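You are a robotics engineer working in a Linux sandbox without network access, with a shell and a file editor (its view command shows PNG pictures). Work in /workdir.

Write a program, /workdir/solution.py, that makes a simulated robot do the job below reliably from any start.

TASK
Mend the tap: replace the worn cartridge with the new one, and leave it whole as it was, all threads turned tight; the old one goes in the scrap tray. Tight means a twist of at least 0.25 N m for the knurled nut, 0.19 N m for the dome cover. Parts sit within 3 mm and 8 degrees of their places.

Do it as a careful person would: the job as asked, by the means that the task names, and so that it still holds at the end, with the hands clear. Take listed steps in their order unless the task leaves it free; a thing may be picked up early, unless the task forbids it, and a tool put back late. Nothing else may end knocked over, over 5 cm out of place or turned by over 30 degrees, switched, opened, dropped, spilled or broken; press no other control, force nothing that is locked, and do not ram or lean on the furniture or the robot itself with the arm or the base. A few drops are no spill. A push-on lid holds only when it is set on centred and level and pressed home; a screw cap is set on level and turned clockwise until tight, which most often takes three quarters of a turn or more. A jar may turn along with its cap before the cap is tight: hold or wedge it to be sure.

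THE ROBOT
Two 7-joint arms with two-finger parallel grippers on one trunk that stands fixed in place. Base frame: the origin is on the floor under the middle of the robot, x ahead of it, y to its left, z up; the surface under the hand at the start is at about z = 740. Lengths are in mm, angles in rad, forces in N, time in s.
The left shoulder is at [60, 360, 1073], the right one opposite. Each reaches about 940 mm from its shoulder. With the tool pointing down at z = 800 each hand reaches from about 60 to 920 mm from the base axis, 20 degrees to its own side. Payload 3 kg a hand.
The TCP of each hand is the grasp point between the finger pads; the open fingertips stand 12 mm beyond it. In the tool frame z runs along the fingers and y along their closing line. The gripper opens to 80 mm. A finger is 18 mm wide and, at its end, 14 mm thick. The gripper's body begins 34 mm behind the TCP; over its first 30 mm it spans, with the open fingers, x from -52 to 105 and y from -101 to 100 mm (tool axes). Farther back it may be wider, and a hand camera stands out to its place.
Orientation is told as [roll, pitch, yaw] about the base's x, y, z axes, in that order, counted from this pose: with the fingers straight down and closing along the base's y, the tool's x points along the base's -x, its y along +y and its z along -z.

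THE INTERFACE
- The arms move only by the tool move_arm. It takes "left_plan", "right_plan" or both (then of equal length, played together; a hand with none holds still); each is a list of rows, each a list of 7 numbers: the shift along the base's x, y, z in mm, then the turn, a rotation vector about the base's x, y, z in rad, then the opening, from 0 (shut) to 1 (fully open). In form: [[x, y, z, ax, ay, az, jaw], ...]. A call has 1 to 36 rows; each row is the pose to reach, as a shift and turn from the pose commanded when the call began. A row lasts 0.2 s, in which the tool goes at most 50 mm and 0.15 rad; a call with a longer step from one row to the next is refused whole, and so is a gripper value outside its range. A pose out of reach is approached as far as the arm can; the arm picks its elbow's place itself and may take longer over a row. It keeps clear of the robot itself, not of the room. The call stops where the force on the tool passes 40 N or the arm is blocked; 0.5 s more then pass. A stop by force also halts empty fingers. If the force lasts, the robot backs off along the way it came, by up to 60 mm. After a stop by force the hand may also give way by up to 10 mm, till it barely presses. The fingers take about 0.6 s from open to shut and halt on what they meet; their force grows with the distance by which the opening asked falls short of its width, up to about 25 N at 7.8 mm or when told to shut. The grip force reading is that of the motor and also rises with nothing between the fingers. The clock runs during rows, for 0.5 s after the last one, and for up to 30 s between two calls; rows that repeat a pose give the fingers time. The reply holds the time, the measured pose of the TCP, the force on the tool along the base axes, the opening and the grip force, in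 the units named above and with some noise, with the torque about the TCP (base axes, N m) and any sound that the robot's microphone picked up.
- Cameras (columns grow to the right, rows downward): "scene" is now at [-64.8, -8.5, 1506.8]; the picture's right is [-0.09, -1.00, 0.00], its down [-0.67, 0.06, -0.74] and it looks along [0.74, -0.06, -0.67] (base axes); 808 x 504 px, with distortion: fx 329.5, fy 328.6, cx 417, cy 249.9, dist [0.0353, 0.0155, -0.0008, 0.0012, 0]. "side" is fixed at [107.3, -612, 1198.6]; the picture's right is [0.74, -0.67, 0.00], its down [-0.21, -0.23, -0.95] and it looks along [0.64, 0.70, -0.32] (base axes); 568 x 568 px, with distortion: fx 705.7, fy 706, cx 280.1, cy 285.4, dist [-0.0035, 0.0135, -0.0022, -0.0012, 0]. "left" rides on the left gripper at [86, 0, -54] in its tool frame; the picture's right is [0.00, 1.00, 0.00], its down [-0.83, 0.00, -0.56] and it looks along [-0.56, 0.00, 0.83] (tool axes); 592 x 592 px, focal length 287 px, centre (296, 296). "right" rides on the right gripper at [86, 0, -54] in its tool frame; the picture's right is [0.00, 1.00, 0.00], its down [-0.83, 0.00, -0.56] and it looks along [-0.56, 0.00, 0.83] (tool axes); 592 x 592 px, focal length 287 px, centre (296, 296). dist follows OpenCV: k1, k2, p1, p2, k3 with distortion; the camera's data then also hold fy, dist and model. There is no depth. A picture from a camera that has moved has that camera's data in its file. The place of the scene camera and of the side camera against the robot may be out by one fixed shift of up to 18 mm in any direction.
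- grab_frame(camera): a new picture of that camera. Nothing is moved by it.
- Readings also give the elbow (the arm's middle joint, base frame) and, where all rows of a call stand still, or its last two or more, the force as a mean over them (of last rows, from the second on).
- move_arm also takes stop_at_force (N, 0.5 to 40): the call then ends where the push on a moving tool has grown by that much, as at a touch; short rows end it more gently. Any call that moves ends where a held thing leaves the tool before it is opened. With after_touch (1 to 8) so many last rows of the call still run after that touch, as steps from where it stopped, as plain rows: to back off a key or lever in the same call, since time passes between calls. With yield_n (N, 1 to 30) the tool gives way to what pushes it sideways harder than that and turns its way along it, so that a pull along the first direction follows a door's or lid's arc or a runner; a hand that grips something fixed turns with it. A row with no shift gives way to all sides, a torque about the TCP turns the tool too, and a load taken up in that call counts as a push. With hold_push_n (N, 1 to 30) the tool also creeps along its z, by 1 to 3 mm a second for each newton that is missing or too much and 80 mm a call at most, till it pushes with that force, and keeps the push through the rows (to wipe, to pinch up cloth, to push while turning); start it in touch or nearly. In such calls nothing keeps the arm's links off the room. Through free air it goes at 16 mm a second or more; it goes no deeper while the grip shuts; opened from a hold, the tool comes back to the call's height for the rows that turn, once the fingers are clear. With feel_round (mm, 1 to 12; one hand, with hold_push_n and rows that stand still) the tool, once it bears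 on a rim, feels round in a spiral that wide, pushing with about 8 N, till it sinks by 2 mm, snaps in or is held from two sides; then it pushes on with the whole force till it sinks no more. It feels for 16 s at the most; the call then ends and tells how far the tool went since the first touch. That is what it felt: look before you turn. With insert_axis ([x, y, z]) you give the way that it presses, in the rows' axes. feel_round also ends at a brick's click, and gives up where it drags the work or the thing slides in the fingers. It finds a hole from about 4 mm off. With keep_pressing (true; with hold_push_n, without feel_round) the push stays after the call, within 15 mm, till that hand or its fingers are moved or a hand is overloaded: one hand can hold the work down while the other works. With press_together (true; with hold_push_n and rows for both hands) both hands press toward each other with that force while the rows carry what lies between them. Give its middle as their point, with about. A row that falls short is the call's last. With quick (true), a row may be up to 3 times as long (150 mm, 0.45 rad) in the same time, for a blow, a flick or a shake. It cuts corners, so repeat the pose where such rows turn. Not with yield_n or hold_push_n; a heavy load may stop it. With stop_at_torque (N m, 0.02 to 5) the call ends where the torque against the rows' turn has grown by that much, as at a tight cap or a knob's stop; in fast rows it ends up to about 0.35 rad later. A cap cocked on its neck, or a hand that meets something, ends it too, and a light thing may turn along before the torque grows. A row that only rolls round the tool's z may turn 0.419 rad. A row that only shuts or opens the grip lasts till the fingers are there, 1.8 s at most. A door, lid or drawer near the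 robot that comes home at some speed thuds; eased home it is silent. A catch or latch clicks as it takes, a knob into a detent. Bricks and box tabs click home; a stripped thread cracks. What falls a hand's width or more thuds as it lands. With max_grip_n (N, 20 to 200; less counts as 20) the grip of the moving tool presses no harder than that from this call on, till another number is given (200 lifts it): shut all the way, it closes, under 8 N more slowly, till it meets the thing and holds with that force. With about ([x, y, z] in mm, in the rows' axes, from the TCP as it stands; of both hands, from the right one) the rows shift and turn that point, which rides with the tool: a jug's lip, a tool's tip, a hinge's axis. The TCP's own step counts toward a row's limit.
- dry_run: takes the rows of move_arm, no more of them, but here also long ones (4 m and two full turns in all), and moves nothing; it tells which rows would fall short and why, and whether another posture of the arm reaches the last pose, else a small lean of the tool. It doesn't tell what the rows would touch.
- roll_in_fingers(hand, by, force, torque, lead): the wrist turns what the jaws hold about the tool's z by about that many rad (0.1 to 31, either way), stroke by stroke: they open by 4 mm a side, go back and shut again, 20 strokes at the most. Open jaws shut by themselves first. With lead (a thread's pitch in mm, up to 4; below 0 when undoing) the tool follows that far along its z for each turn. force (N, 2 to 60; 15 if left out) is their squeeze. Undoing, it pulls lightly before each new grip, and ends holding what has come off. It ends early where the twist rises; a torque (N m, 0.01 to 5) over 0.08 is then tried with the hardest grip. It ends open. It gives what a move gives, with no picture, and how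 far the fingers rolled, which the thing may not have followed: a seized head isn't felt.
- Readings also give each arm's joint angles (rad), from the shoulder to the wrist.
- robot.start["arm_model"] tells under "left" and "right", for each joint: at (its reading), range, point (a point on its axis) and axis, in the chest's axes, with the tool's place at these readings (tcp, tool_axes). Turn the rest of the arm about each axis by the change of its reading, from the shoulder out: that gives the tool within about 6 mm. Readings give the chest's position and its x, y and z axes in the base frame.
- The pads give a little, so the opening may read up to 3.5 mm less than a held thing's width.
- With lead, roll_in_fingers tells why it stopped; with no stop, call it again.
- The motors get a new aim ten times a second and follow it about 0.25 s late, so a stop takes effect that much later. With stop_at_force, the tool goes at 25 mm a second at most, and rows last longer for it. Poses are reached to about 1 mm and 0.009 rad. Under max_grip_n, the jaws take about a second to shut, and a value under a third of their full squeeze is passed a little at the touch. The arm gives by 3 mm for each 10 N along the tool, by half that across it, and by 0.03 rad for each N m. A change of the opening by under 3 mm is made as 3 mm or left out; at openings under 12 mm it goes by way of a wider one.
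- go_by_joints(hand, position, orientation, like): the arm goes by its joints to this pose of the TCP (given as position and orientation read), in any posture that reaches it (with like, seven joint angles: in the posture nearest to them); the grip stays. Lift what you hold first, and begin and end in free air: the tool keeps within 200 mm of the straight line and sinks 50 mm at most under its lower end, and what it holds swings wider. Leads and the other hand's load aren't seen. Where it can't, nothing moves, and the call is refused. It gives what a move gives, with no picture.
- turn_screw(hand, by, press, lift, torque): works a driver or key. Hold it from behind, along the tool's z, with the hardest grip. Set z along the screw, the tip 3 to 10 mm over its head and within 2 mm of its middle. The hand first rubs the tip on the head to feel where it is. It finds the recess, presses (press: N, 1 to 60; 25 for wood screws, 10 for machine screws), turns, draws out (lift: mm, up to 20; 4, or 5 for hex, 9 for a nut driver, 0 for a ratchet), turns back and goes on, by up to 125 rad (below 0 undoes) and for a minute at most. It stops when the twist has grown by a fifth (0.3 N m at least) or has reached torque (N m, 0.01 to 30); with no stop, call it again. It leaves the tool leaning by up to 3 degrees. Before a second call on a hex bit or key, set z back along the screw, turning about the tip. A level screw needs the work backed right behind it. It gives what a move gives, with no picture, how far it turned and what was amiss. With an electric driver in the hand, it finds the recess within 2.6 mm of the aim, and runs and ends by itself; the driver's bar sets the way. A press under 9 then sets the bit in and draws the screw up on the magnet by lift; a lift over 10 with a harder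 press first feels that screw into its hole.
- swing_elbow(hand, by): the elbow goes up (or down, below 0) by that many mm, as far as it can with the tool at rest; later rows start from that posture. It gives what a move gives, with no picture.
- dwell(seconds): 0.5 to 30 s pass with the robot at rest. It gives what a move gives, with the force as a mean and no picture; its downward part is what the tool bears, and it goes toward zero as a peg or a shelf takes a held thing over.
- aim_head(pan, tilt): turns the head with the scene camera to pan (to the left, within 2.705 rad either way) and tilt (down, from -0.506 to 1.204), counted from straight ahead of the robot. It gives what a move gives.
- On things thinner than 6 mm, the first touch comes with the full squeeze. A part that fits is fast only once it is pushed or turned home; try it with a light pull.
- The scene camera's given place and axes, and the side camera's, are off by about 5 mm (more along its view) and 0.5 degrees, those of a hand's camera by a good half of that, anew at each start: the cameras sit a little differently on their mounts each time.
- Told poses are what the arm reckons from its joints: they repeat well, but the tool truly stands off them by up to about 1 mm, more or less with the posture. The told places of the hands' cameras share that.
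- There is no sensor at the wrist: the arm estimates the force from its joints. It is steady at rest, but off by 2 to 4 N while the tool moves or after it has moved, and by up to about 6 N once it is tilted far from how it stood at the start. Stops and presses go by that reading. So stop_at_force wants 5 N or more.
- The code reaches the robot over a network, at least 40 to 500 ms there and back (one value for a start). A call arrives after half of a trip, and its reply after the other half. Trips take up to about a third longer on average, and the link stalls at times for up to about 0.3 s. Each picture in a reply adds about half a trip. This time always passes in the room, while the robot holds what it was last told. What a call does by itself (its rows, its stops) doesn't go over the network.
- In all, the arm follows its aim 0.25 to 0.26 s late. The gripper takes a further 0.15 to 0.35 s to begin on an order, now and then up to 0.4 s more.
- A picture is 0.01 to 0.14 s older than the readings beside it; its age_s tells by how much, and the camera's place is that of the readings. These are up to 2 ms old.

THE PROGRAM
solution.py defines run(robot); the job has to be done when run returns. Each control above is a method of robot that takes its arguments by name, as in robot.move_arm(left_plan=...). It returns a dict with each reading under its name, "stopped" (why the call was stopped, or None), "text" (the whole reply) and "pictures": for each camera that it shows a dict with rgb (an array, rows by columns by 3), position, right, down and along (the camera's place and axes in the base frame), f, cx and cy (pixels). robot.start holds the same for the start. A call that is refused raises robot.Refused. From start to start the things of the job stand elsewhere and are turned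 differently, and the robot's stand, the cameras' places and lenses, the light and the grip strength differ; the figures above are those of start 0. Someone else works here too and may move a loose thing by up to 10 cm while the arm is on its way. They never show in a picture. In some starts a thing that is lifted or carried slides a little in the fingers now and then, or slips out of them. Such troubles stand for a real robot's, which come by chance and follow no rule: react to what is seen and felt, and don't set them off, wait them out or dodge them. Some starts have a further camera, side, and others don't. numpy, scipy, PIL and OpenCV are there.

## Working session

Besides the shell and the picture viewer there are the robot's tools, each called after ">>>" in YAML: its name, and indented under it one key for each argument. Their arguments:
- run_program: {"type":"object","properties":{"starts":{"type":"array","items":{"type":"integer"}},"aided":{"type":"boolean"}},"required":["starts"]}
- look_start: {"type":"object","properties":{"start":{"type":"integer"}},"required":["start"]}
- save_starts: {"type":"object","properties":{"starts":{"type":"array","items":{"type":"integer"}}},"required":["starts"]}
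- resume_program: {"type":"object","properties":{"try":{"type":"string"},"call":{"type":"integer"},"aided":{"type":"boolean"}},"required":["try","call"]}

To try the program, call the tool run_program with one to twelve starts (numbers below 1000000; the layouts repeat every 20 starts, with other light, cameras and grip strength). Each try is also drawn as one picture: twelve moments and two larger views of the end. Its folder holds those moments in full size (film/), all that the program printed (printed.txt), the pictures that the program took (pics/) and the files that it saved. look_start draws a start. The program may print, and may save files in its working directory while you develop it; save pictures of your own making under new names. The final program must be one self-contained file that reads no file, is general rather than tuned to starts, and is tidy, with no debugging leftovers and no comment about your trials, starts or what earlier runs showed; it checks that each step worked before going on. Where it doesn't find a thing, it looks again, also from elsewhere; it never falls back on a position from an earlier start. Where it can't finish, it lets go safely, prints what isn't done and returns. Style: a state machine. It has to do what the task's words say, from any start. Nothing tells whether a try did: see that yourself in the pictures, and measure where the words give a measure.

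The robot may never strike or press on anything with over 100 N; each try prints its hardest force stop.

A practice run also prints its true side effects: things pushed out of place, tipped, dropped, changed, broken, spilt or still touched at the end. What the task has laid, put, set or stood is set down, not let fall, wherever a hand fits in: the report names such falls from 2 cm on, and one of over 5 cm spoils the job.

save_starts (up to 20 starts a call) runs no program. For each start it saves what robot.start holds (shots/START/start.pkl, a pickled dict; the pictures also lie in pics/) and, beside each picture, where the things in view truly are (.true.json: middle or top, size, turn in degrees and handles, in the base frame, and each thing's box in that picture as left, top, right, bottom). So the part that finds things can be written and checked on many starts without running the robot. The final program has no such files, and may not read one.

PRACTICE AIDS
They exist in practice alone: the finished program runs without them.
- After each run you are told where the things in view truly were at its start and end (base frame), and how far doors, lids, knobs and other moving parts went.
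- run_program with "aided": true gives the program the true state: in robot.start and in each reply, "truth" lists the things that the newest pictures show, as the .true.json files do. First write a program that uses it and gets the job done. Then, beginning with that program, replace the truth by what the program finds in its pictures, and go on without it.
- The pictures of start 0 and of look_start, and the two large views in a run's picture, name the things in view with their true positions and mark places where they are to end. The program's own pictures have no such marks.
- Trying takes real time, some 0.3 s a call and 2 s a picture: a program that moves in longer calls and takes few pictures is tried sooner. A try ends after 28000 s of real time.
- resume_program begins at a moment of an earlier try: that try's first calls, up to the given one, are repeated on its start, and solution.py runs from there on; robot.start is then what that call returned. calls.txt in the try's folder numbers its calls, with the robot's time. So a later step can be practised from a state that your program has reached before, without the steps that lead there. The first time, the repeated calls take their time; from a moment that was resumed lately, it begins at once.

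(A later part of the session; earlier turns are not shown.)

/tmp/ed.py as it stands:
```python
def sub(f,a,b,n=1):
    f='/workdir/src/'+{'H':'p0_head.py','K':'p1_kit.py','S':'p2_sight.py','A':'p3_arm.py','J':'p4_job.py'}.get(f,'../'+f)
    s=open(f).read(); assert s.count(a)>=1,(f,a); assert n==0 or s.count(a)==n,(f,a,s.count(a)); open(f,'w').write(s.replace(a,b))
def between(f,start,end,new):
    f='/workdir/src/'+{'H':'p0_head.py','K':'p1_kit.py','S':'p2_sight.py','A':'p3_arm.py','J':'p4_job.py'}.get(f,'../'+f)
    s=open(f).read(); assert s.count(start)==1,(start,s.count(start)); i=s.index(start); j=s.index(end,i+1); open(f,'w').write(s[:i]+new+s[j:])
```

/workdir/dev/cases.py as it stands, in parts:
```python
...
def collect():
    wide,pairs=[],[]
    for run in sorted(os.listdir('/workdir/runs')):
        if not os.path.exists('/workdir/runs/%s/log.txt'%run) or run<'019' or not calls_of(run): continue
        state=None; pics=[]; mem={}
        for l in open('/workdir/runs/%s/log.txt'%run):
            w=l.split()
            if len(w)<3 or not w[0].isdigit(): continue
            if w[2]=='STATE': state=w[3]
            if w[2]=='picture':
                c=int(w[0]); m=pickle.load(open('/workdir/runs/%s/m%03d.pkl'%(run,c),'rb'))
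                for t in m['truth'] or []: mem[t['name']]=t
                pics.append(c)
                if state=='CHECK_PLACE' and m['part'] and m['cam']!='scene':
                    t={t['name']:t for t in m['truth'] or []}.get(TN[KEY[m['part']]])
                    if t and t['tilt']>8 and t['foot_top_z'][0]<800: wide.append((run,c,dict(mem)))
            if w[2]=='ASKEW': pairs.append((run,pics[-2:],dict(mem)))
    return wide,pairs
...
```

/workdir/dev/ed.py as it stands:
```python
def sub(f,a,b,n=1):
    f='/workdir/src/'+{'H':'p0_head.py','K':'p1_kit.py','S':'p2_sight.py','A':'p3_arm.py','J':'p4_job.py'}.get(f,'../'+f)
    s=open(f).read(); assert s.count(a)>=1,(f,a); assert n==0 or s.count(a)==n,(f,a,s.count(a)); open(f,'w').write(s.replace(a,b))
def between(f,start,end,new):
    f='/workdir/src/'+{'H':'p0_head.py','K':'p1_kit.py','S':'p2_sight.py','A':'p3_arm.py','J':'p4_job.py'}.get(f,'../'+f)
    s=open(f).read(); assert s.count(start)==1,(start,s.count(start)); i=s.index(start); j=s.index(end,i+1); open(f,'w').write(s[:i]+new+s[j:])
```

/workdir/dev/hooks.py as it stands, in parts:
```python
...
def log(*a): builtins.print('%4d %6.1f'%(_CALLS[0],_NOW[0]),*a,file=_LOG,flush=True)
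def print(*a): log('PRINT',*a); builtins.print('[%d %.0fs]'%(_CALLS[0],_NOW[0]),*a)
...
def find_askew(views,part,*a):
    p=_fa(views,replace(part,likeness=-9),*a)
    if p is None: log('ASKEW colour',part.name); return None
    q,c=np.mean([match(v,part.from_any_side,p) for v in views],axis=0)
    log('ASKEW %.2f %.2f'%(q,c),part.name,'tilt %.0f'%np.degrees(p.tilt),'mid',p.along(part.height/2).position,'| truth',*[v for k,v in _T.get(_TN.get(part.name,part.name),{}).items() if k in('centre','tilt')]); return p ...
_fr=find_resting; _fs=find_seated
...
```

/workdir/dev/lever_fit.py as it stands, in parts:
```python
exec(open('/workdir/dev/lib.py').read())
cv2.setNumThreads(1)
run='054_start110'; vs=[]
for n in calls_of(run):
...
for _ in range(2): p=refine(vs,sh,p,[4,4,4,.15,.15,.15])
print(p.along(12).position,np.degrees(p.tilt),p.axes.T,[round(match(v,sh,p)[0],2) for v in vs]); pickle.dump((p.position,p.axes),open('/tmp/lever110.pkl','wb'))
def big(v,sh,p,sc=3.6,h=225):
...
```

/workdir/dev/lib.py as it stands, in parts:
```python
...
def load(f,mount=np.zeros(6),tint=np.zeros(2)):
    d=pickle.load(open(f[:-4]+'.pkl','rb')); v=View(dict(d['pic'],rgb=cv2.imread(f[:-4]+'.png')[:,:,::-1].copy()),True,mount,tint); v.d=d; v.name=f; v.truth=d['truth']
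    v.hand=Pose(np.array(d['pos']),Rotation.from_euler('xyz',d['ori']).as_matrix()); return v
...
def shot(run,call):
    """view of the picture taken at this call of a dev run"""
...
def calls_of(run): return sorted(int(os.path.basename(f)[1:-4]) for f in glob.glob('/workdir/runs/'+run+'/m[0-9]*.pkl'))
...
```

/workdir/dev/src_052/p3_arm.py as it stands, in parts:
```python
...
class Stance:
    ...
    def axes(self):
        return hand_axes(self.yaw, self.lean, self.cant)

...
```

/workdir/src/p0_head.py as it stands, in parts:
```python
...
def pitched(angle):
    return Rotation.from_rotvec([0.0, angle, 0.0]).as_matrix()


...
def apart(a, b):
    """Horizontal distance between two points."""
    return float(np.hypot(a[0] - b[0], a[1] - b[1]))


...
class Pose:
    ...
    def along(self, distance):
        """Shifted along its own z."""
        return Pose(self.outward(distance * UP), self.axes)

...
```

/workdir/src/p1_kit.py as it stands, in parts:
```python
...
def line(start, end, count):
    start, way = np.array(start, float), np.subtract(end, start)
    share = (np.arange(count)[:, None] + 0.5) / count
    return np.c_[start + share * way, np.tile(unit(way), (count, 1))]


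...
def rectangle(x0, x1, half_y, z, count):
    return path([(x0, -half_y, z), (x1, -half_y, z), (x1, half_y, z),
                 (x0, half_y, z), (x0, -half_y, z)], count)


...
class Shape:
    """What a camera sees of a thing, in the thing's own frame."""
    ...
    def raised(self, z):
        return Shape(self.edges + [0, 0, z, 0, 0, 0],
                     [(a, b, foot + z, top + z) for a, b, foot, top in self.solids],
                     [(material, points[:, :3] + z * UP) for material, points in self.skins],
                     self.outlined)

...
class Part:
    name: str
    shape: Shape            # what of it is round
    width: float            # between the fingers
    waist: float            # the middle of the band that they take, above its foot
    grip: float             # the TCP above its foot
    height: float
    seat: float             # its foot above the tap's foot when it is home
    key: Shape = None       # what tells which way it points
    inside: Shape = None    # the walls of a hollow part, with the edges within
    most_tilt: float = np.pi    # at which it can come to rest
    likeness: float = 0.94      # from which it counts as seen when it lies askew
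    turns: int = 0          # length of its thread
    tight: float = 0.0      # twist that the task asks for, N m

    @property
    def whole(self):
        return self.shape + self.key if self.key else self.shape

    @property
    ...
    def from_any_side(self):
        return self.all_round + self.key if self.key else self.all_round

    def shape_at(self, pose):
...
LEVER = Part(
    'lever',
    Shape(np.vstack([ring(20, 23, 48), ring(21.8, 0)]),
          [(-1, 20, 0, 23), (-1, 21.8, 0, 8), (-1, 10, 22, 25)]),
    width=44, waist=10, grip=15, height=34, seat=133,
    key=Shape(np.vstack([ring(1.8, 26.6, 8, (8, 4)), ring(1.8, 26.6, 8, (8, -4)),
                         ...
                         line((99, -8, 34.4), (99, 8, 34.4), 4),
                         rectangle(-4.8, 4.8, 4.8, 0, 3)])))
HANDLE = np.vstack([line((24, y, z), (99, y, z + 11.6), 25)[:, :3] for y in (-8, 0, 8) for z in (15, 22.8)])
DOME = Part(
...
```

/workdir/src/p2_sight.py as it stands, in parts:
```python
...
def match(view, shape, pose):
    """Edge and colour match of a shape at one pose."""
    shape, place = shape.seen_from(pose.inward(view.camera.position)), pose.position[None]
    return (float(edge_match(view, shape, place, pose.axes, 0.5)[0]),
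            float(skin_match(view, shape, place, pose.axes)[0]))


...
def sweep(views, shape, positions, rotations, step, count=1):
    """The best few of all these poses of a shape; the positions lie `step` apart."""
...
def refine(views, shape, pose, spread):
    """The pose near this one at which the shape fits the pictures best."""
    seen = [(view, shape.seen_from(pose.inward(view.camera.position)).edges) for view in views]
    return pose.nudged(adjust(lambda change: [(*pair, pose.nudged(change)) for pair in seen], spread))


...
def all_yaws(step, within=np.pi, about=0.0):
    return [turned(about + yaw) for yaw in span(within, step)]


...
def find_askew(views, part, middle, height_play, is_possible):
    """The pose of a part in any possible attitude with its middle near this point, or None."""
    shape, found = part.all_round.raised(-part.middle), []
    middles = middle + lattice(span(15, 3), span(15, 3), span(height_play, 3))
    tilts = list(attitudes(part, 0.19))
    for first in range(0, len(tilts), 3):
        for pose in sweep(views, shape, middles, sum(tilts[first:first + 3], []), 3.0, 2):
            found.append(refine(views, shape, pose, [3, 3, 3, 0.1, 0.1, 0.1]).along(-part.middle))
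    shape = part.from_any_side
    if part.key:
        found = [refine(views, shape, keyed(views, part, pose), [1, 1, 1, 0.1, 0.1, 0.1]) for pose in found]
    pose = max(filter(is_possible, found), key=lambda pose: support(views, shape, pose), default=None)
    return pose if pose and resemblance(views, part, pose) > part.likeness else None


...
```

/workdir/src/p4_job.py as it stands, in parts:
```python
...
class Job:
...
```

View /workdir/v/m1.png

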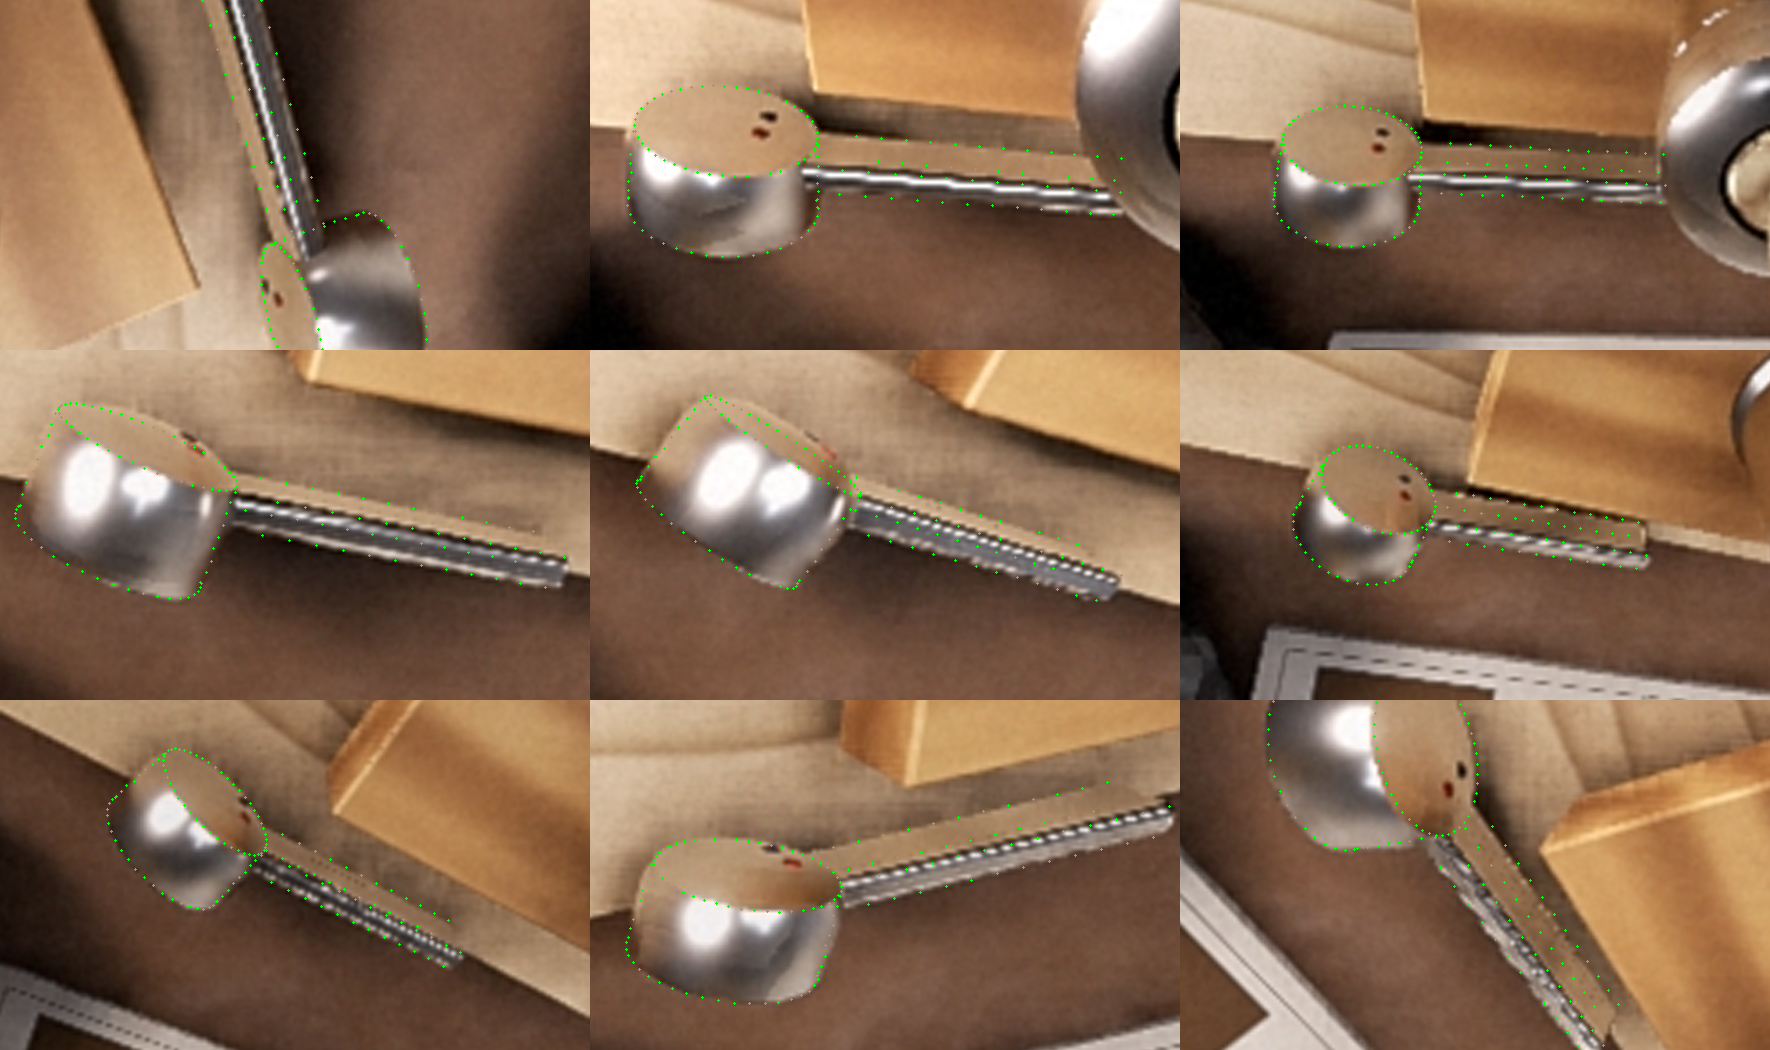

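```bash
cd /workdir; cat > /tmp/e.py <<'E'
exec(open('/tmp/ed.py').read())
sub('K','''    key: Shape = None       # what tells which way it points
''','''    key: Shape = None       # what tells which way it points
    side: Shape = None      # what more of that shows when it does not stand upright
    lies: list = ()         # its attitudes on level ground, if its round shape alone does not tell them
''')
sub('K','''        return self.all_round + self.key if self.key else self.all_round
''','''        return sum(filter(None, (self.key, self.side)), self.all_round)
''')
sub('K','''                         rectangle(-4.8, 4.8, 4.8, 0, 3)])))
''','''                         rectangle(-4.8, 4.8, 4.8, 0, 3)])),
    side=Shape(np.vstack([line((25, y, 15.3), (99, y, 26.9), 12) for y in (-8.2, 8.2)])),
    lies=[pitched(droop) @ Rotation.from_rotvec([roll, 0, 0]).as_matrix()
          for roll, droop in ((0, 0), (1.56, 0.13), (-1.56, 0.13), (np.pi, -0.07))])
''')
sub('S','''    pose = max(filter(is_possible, found)''','''    for lie in part.lies:
        pose, = sweep(views, shape.raised(-part.middle), middles, [turn @ lie for turn in all_yaws(0.06)], 3.0)
        found.append(refine(views, shape, pose.along(-part.middle), [2, 2, 2, 0.05, 0.05, 0.05]))
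    pose = max(filter(is_possible, found)''')
E
python /tmp/e.py; cat > /tmp/a.py <<'E'
exec(open('/workdir/dev/lib.py').read())
cv2.setNumThreads(1); K=int(sys.argv[1])
run='054_start110'; cs=calls_of(run); T=Pose(*pickle.load(open('/tmp/lever110.pkl','rb')))
lasts=[int(l.split()[0]) for l in open('/workdir/runs/%s/log.txt'%run) if 'ASKEW 0' in l and 'mid [7' in l and apart(np.array(l.split('mid [')[1].split(']')[0].split(),float),(727,120))<20]
for last in lasts[K::2]:
    k=cs.index(last); vs=[shot(run,n) for n in cs[k-2:k+1]]
    vs=[vs[0],vs[2]] if apart(vs[0].camera.position,vs[1].camera.position)<60 else vs[1:]
    j=Job.__new__(Job); j.tap=vs[0].tap; j.board=j.tap.position[2]; j.tray=None; j.loose={}
    t0=time.time(); p=find_askew(vs,replace(LEVER,likeness=-9),np.array([730,114+(last>860)*11,771.]),18,partial(j.is_possible,LEVER))
    print(last,p.along(12).position,'tilt %.0f'%np.degrees(p.tilt),p.axes[:,0],[round(match(v,LEVER.from_any_side,p)[0],2) for v in vs],'true pose:',[round(match(v,LEVER.from_any_side,T)[0],2) for v in vs],'%.0fs'%(time.time()-t0),flush=True)
E
export OMP_NUM_THREADS=1 OPENBLAS_NUM_THREADS=1; (python /tmp/a.py 0 & python /tmp/a.py 1; wait) | sort -n
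```

```text
30 [725.22 116.29 773.05] tilt 89 [ 0.21  0.96 -0.17] [0.5, 0.61] true pose: [0.51, 0.57] 17s
181 [725.41 115.69 773.32] tilt 90 [ 0.22  0.95 -0.22] [0.52, 0.53] true pose: [0.5, 0.55] 18s
338 [729.08 117.06 770.98] tilt 84 [-0.16 -0.98 -0.14] [0.43, 0.46] true pose: [0.48, 0.55] 15s
516 [725.45 116.49 772.46] tilt 89 [ 0.21  0.96 -0.16] [0.48, 0.57] true pose: [0.46, 0.55] 19s
660 [725.07 116.37 772.85] tilt 88 [ 0.21  0.97 -0.14] [0.54, 0.61] true pose: [0.53, 0.59] 16s
818 [732.57 116.8  764.7 ] tilt 107 [0.11 0.94 0.33] [0.56, 0.47] true pose: [0.47, 0.52] 20s
838 [729.1  114.96 770.01] tilt 100 [ 0.3   0.92 -0.24] [0.47, 0.61] true pose: [0.46, 0.57] 21s
851 [725.11 116.19 773.15] tilt 89 [ 0.21  0.97 -0.15] [0.53, 0.6] true pose: [0.51, 0.55] 21s
878 [733.01 129.4  764.06] tilt 84 [-0.18 -0.97 -0.14] [0.51, 0.6] true pose: [0.31, 0.32] 21s
890 [728.11 127.88 772.45] tilt 90 [ 0.16  0.98 -0.15] [0.42, 0.58] true pose: [0.32, 0.34] 17s
903 [728.15 127.91 771.9 ] tilt 90 [ 0.16  0.97 -0.16] [0.43, 0.56] true pose: [0.32, 0.31] 17s
916 [735.14 128.49 765.37] tilt 105 [0.13 0.98 0.14] [0.52, 0.56] true pose: [0.27, 0.32] 19s
928 [727.41 127.45 772.75] tilt 88 [ 0.17  0.97 -0.15] [0.51, 0.57] true pose: [0.28, 0.31] 17s
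940 [734.04 128.28 765.67] tilt 103 [0.14 0.98 0.16] [0.51, 0.61] true pose: [0.26, 0.29] 19s
```

```bash
cd /workdir && ls && wc -l src/*.py && cat build.py && cat /tmp/ed.py && cat /tmp/a.py
```

```text
build.py
dev
pics
runs
shots
solution.py
src
start0
tab.py
v
   115 src/p0_head.py
   201 src/p1_kit.py
   442 src/p2_sight.py
   231 src/p3_arm.py
  1168 src/p4_job.py
  2157 total
import sys,glob,pickle,base64
# build.py [dev] [resume runs/X call] [exp file]
a=sys.argv[1:]
s='\n'.join(open(f).read().rstrip('\n')+'\n' for f in sorted(glob.glob('/workdir/src/p[0-9]*.py')))
if a:
    s+=open('/workdir/dev/hooks.py').read()
    s+='import base64\nMODEL=pickle.loads(base64.b64decode(%r))\n'%base64.b64encode(pickle.dumps(pickle.load(open('/workdir/shots/0/start.pkl','rb'))['arm_model']))
    if 'resume' in a:
        i=a.index('resume'); d=pickle.load(open('%s/s%03d.pkl'%(a[i+1],int(a[i+2])),'rb')); d['call']=int(a[i+2]); d['model']=pickle.load(open('/workdir/shots/0/start.pkl','rb'))['arm_model']
        s+='import base64\nRESUME=pickle.loads(base64.b64decode(%r))\n'%base64.b64encode(pickle.dumps(d))
    if 'exp' in a: s+=open(a[a.index('exp')+1]).read()
compile(s,'solution.py','exec'); open('/workdir/solution.py','w').write(s); print(len(s.split('\n')),'lines')
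def sub(f,a,b,n=1):
    f='/workdir/src/'+{'H':'p0_head.py','K':'p1_kit.py','S':'p2_sight.py','A':'p3_arm.py','J':'p4_job.py'}.get(f,'../'+f)
    s=open(f).read(); assert s.count(a)>=1,(f,a); assert n==0 or s.count(a)==n,(f,a,s.count(a)); open(f,'w').write(s.replace(a,b))
def between(f,start,end,new):
    f='/workdir/src/'+{'H':'p0_head.py','K':'p1_kit.py','S':'p2_sight.py','A':'p3_arm.py','J':'p4_job.py'}.get(f,'../'+f)
    s=open(f).read(); assert s.count(start)==1,(start,s.count(start)); i=s.index(start); j=s.index(end,i+1); open(f,'w').write(s[:i]+new+s[j:])
exec(open('/workdir/dev/lib.py').read())
cv2.setNumThreads(1); K=int(sys.argv[1])
run='054_start110'; cs=calls_of(run); T=Pose(*pickle.load(open('/tmp/lever110.pkl','rb')))
lasts=[int(l.split()[0]) for l in open('/workdir/runs/%s/log.txt'%run) if 'ASKEW 0' in l and 'mid [7' in l and apart(np.array(l.split('mid [')[1].split(']')[0].split(),float),(727,120))<20]
for last in lasts[K::2]:
    k=cs.index(last); vs=[shot(run,n) for n in cs[k-2:k+1]]
    vs=[vs[0],vs[2]] if apart(vs[0].camera.position,vs[1].camera.position)<60 else vs[1:]
    j=Job.__new__(Job); j.tap=vs[0].tap; j.board=j.tap.position[2]; j.tray=None; j.loose={}
    t0=time.time(); p=find_askew(vs,replace(LEVER,likeness=-9),np.array([730,114+(last>860)*11,771.]),18,partial(j.is_possible,LEVER))
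    print(last,p.along(12).position,'tilt %.0f'%np.degrees(p.tilt),p.axes[:,0],[round(match(v,LEVER.from_any_side,p)[0],2) for v in vs],'true pose:',[round(match(v,LEVER.from_any_side,T)[0],2) for v in vs],'%.0fs'%(time.time()-t0),flush=True)
```

```bash
cd /workdir && cat src/p0_head.py src/p1_kit.py
```

```text
"""Replace the worn cartridge of a mixer tap and put the tap together again.

The program is a state machine (class Job).  Things are found by laying edge
and colour models of the kit's parts over the pictures.  Lengths are in mm,
angles in rad, forces in N.  A part's own frame has its origin in the middle of
its foot and its x axis along its lug, handle or spout.
"""
import re
from collections import Counter
from contextlib import contextmanager, suppress
from dataclasses import dataclass, field, replace
from enum import Enum, auto
from functools import partial

import cv2
import numpy as np
from scipy.spatial import cKDTree
from scipy.spatial.transform import Rotation

UP = np.array([0.0, 0.0, 1.0])
TABLE_HEIGHT = 740.0
BOARD_THICKNESS = 12.0


class Trouble(Exception):
    """A step did not work; the state machine decides how to go on."""


class OutOfSight(Trouble):
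    """No camera can be brought over a place."""


class Slip(Trouble):
    """What the fingers held has left them."""


# ------------------------------------------------------------------ geometry

def turned(yaw):
    return Rotation.from_rotvec([0.0, 0.0, yaw]).as_matrix()


def pitched(angle):
    return Rotation.from_rotvec([0.0, angle, 0.0]).as_matrix()


def heading(yaw):
    return np.array([np.cos(yaw), np.sin(yaw), 0.0])


def wrapped(angle):
    return (angle + np.pi) % (2 * np.pi) - np.pi


def at_height(point, z):
    return np.array([point[0], point[1], z], float)


def apart(a, b):
    """Horizontal distance between two points."""
    return float(np.hypot(a[0] - b[0], a[1] - b[1]))


def unit(vector):
    return vector / np.linalg.norm(vector)


def span(half, step):
    count = int(round(half / step))
    return np.arange(-count, count + 1) * step


def lattice(xs, ys, zs=(0.0,)):
    return np.stack(np.meshgrid(xs, ys, zs), -1).reshape(-1, 3).astype(float)


@dataclass(eq=False)
class Pose:
    position: np.ndarray
    axes: np.ndarray

    @property
    def yaw(self):
        return float(np.arctan2(self.axes[1, 0], self.axes[0, 0]))

    @property
    def tilt(self):
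        return float(np.arccos(np.clip(self.axes[2, 2], -1, 1)))

    def outward(self, points):
        """From this frame into the base frame."""
        return np.asarray(points, float) @ self.axes.T + self.position

    def inward(self, points):
        """From the base frame into this frame."""
        return (np.asarray(points, float) - self.position) @ self.axes

    def along(self, distance):
        """Shifted along its own z."""
        return Pose(self.outward(distance * UP), self.axes)

    def times(self, other):
        return Pose(self.outward(other.position), self.axes @ other.axes)

    def inverse(self):
        return Pose(self.inward(np.zeros(3)), self.axes.T)

    def seen_from(self, frame):
        return frame.inverse().times(self)

    def nudged(self, change):
        """Shifted by change[:3] and turned by change[3:], in the base's axes."""
        return Pose(self.position + change[:3],
                    Rotation.from_rotvec(change[3:6]).as_matrix() @ self.axes)


# ------------------------------------------------------------------- the kit

def ring(radius, z, count=40, centre=(0.0, 0.0)):
    """Edge points of a level circle: rows of a point and its tangent."""
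    a = (np.arange(count) + 0.5) * 2 * np.pi / count
    return np.c_[centre[0] + radius * np.cos(a), centre[1] + radius * np.sin(a),
                 np.full(count, z), -np.sin(a), np.cos(a), np.zeros(count)]


def line(start, end, count):
    start, way = np.array(start, float), np.subtract(end, start)
    share = (np.arange(count)[:, None] + 0.5) / count
    return np.c_[start + share * way, np.tile(unit(way), (count, 1))]


def path(corners, count):
    return np.vstack([line(a, b, count) for a, b in zip(corners, corners[1:])])


def rectangle(x0, x1, half_y, z, count):
    return path([(x0, -half_y, z), (x1, -half_y, z), (x1, half_y, z),
                 (x0, half_y, z), (x0, -half_y, z)], count)


@dataclass(eq=False)
class Shape:
    """What a camera sees of a thing, in the thing's own frame."""
    edges: np.ndarray
    solids: list = field(default_factory=list)   # tubes: inner and outer radius, foot, top
    skins: list = field(default_factory=list)    # pairs of a material and points on it
    outlined: bool = False                       # the tubes' outlines count as edges too

    def raised(self, z):
        return Shape(self.edges + [0, 0, z, 0, 0, 0],
                     [(a, b, foot + z, top + z) for a, b, foot, top in self.solids],
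                     [(material, points[:, :3] + z * UP) for material, points in self.skins],
                     self.outlined)

    def __add__(self, other):
        return Shape(np.vstack([self.edges, other.edges]), self.solids + other.solids,
                     self.skins + other.skins, self.outlined)

    @property
    def cloud(self):
        """Points all over the thing's outside."""
        rings = [ring(outer, z, 20) for _, outer, foot, top in self.solids
                 for z in np.linspace(foot, top, int((top - foot) / 8) + 2)]
        return np.vstack(rings + [self.edges])[:, :3]

    def visible(self, points, eye):
        rays = eye - points[:, :3]
        rays /= np.linalg.norm(rays, axis=1, keepdims=True)
        probes = points[:, None, :3] + rays[:, None] * np.arange(1.5, 150, 1.5)[:, None]
        radius, z = np.hypot(probes[..., 0], probes[..., 1]), probes[..., 2]
        free = np.ones(len(points), bool)
        for inner, outer, foot, top in self.solids:
            free &= ~((radius > inner) & (radius < outer - 0.4)
                      & (z > foot + 0.4) & (z < top - 0.4)).any(1)
        return free

    def outlines(self, eye):
        """Where the tubes' sides turn away from this point."""
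        away, lines = np.hypot(eye[0], eye[1]), []
        for _, outer, foot, top in self.solids:
            count = int((top - foot) * away / np.linalg.norm(eye) / 2)
            for side in (-1, 1) if count and away > outer else ():
                rim = outer * heading(np.arctan2(eye[1], eye[0]) + side * np.arccos(outer / away))
                lines.append(line(rim + foot * UP, rim + top * UP, count))
        return lines

    def seen_from(self, eye):
        """The shape without what it hides of itself from this point."""
        edges = np.vstack([self.edges] + (self.outlines(eye) if self.outlined else []))
        skins = [(material, points[self.visible(points, eye)]) for material, points in self.skins]
        return Shape(edges[self.visible(edges, eye)], self.solids, [skin for skin in skins if len(skin[1])],
                     self.outlined)


@dataclass(eq=False)
class Part:
    name: str
    shape: Shape            # what of it is round
    width: float            # between the fingers
    waist: float            # the middle of the band that they take, above its foot
    grip: float             # the TCP above its foot
    height: float
    seat: float             # its foot above the tap's foot when it is home
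    key: Shape = None       # what tells which way it points
    side: Shape = None      # what more of that shows when it does not stand upright
    lies: list = ()         # its attitudes on level ground, if its round shape alone does not tell them
    inside: Shape = None    # the walls of a hollow part, with the edges within
    most_tilt: float = np.pi    # at which it can come to rest
    likeness: float = 0.94      # from which it counts as seen when it lies askew
    turns: int = 0          # length of its thread
    tight: float = 0.0      # twist that the task asks for, N m

    @property
    def whole(self):
        return self.shape + self.key if self.key else self.shape

    @property
    def middle(self):
        return float(self.shape.edges[:, 2].mean())

    @property
    def diameters(self):
        return [2 * outer for _, outer, _, _ in self.shape.solids]

    @property
    def all_round(self):
        """Its round shape as it is seen from any side."""
        if self.inside:
            return Shape(np.vstack([self.shape.edges, self.inside.edges]), self.inside.solids, outlined=True)
        return Shape(self.shape.edges, self.shape.solids, self.shape.skins, outlined=True)

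    @property
    def from_any_side(self):
        return sum(filter(None, (self.key, self.side)), self.all_round)

    def shape_at(self, pose):
        """The whole shape to look for when it has this attitude."""
        return self.whole if pose.tilt < 0.5 else self.from_any_side


STEM = Shape(rectangle(-4.45, 4.45, 4.45, 71.5, 8))


def cartridge(name, material):
    lug = path([(17.4, -3.4, 37), (20.3, -3.4, 37), (20.3, 3.4, 37), (17.4, 3.4, 37)], 3)
    stem = rectangle(-4.45, 4.45, 4.45, 71.5, 4)
    solids = [(-1, 17.4, 0, 38), (-1, 12.3, 37, 52), (-1, 5, 51, 71)]
    body = Shape(np.vstack([ring(17.4, 38), ring(12.3, 52, 28), ring(17.3, 0)]), solids,
                 [(material, np.vstack([ring(15, 38, 10), ring(9, 52, 8), ring(17.4, 10, 9), ring(17.4, 26, 8)]))])
    key = Shape(np.vstack([lug, lug, stem]), solids,
                [(material, line((19, -3, 37), (19, 3, 37), 3))])
    return Part(name, body, width=24.5, waist=45, grip=52, height=72, seat=78, key=key,
                most_tilt=0.6 * np.pi, likeness=0.77)


HANDLE_LENGTH = 100.0
LEVER = Part(
    'lever',
    Shape(np.vstack([ring(20, 23, 48), ring(21.8, 0)]),
          [(-1, 20, 0, 23), (-1, 21.8, 0, 8), (-1, 10, 22, 25)]),
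    width=44, waist=10, grip=15, height=34, seat=133,
    key=Shape(np.vstack([ring(1.8, 26.6, 8, (8, 4)), ring(1.8, 26.6, 8, (8, -4)),
                         line((25, 8.4, 22.8), (99, 8.1, 34.4), 12),
                         line((25, -8.4, 22.8), (99, -8.1, 34.4), 12),
                         line((99, -8, 34.4), (99, 8, 34.4), 4),
                         rectangle(-4.8, 4.8, 4.8, 0, 3)])),
    side=Shape(np.vstack([line((25, y, 15.3), (99, y, 26.9), 12) for y in (-8.2, 8.2)])),
    lies=[pitched(droop) @ Rotation.from_rotvec([roll, 0, 0]).as_matrix()
          for roll, droop in ((0, 0), (1.56, 0.13), (-1.56, 0.13), (np.pi, -0.07))])
HANDLE = np.vstack([line((24, y, z), (99, y, z + 11.6), 25)[:, :3] for y in (-8, 0, 8) for z in (15, 22.8)])
DOME = Part(
    'dome cover',
    Shape(np.vstack([ring(26, 21.3), ring(14.25, 25.1), ring(27.5, 0)]),
          [(14.7, 27.5, 0, 19), (14.7, 20, 18, 24.5)]),
    width=55, waist=10, grip=15, height=25, seat=104, turns=2, tight=0.19,
    inside=Shape(np.vstack([ring(25.2, 0), ring(20.8, 21.5), ring(14.1, 21.5)]),
                 [(25.6, 27.5, 0, 19), (22.5, 26, 18, 21.5), (14.7, 22.9, 21.3, 24.6)]))
NUT = Part(
    'knurled nut',
    Shape(np.vstack([ring(23.75, 14.2), ring(12.9, 14.2), ring(24.2, 0)]),
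          [(13.3, 24.2, 0, 14)]),
    width=48.5, waist=7, grip=13.5, height=14, seat=106, turns=3, tight=0.25,
    inside=Shape(np.vstack([ring(21.2, 0), ring(21.2, 9.5), ring(12.9, 9.5)]),
                 [(21.7, 24.2, 0, 14), (13.3, 22.1, 9.3, 14)]))
WORN = cartridge('worn cartridge', 'rusty')
NEW = cartridge('new cartridge', 'blue')
PITCH = 1.5

BLOCK_HEIGHT = 32.0
BLOCK = Shape(rectangle(-55, 84.7, 99.8, BLOCK_HEIGHT, 20), [(-1, 27.3, 30, 104)],
              [('oak', lattice((-35, 15, 65), (-80, -55, 55, 80), (BLOCK_HEIGHT,)))])
BODY = Shape(np.vstack([ring(27.1, 104), ring(20.9, 115), ring(18.7, 115.5)]),
             [(18.9, 20.9, 103, 115)])
COLLAR_HEIGHT = 116.0
TRAY_FLOOR = 4.0
TRAY_HEIGHT = 28.0
TRAY = Shape(rectangle(-64, 64, 54, TRAY_HEIGHT, 12),
             skins=[('red', lattice((-45, 0, 45), (-35, 0, 35), (15,)))])

# In the tap's frame: the block's top with the spout, and the end of the room that is free behind the board.
TAP_BULK = np.vstack([lattice(np.linspace(-55, 85, 15), span(100, 10), (BLOCK_HEIGHT,)),
                      lattice(np.arange(30, 190, 10), (-13, 0, 13), (60, 80, 100))])
ROOM_BEHIND = 112.0
BACKDROP = np.vstack([lattice((-ROOM_BEHIND - 0.35 * height,), span(600, 15), (height,))
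                      for height in range(0, 290, 20)])


def tap_shape(stack, proud=0.0):
    """The tap on its block with these parts in their places, the topmost so much too high."""
    shape = BLOCK + BODY
    for part in stack:
        seated = (part.whole if part is LEVER else part.shape).raised(part.seat + proud * (part is stack[-1]))
        if part.turns:
            seated.solids = [(-1, *solid[1:]) for solid in seated.solids]
        shape = shape + Shape(seated.edges, seated.solids)
    return shape
```

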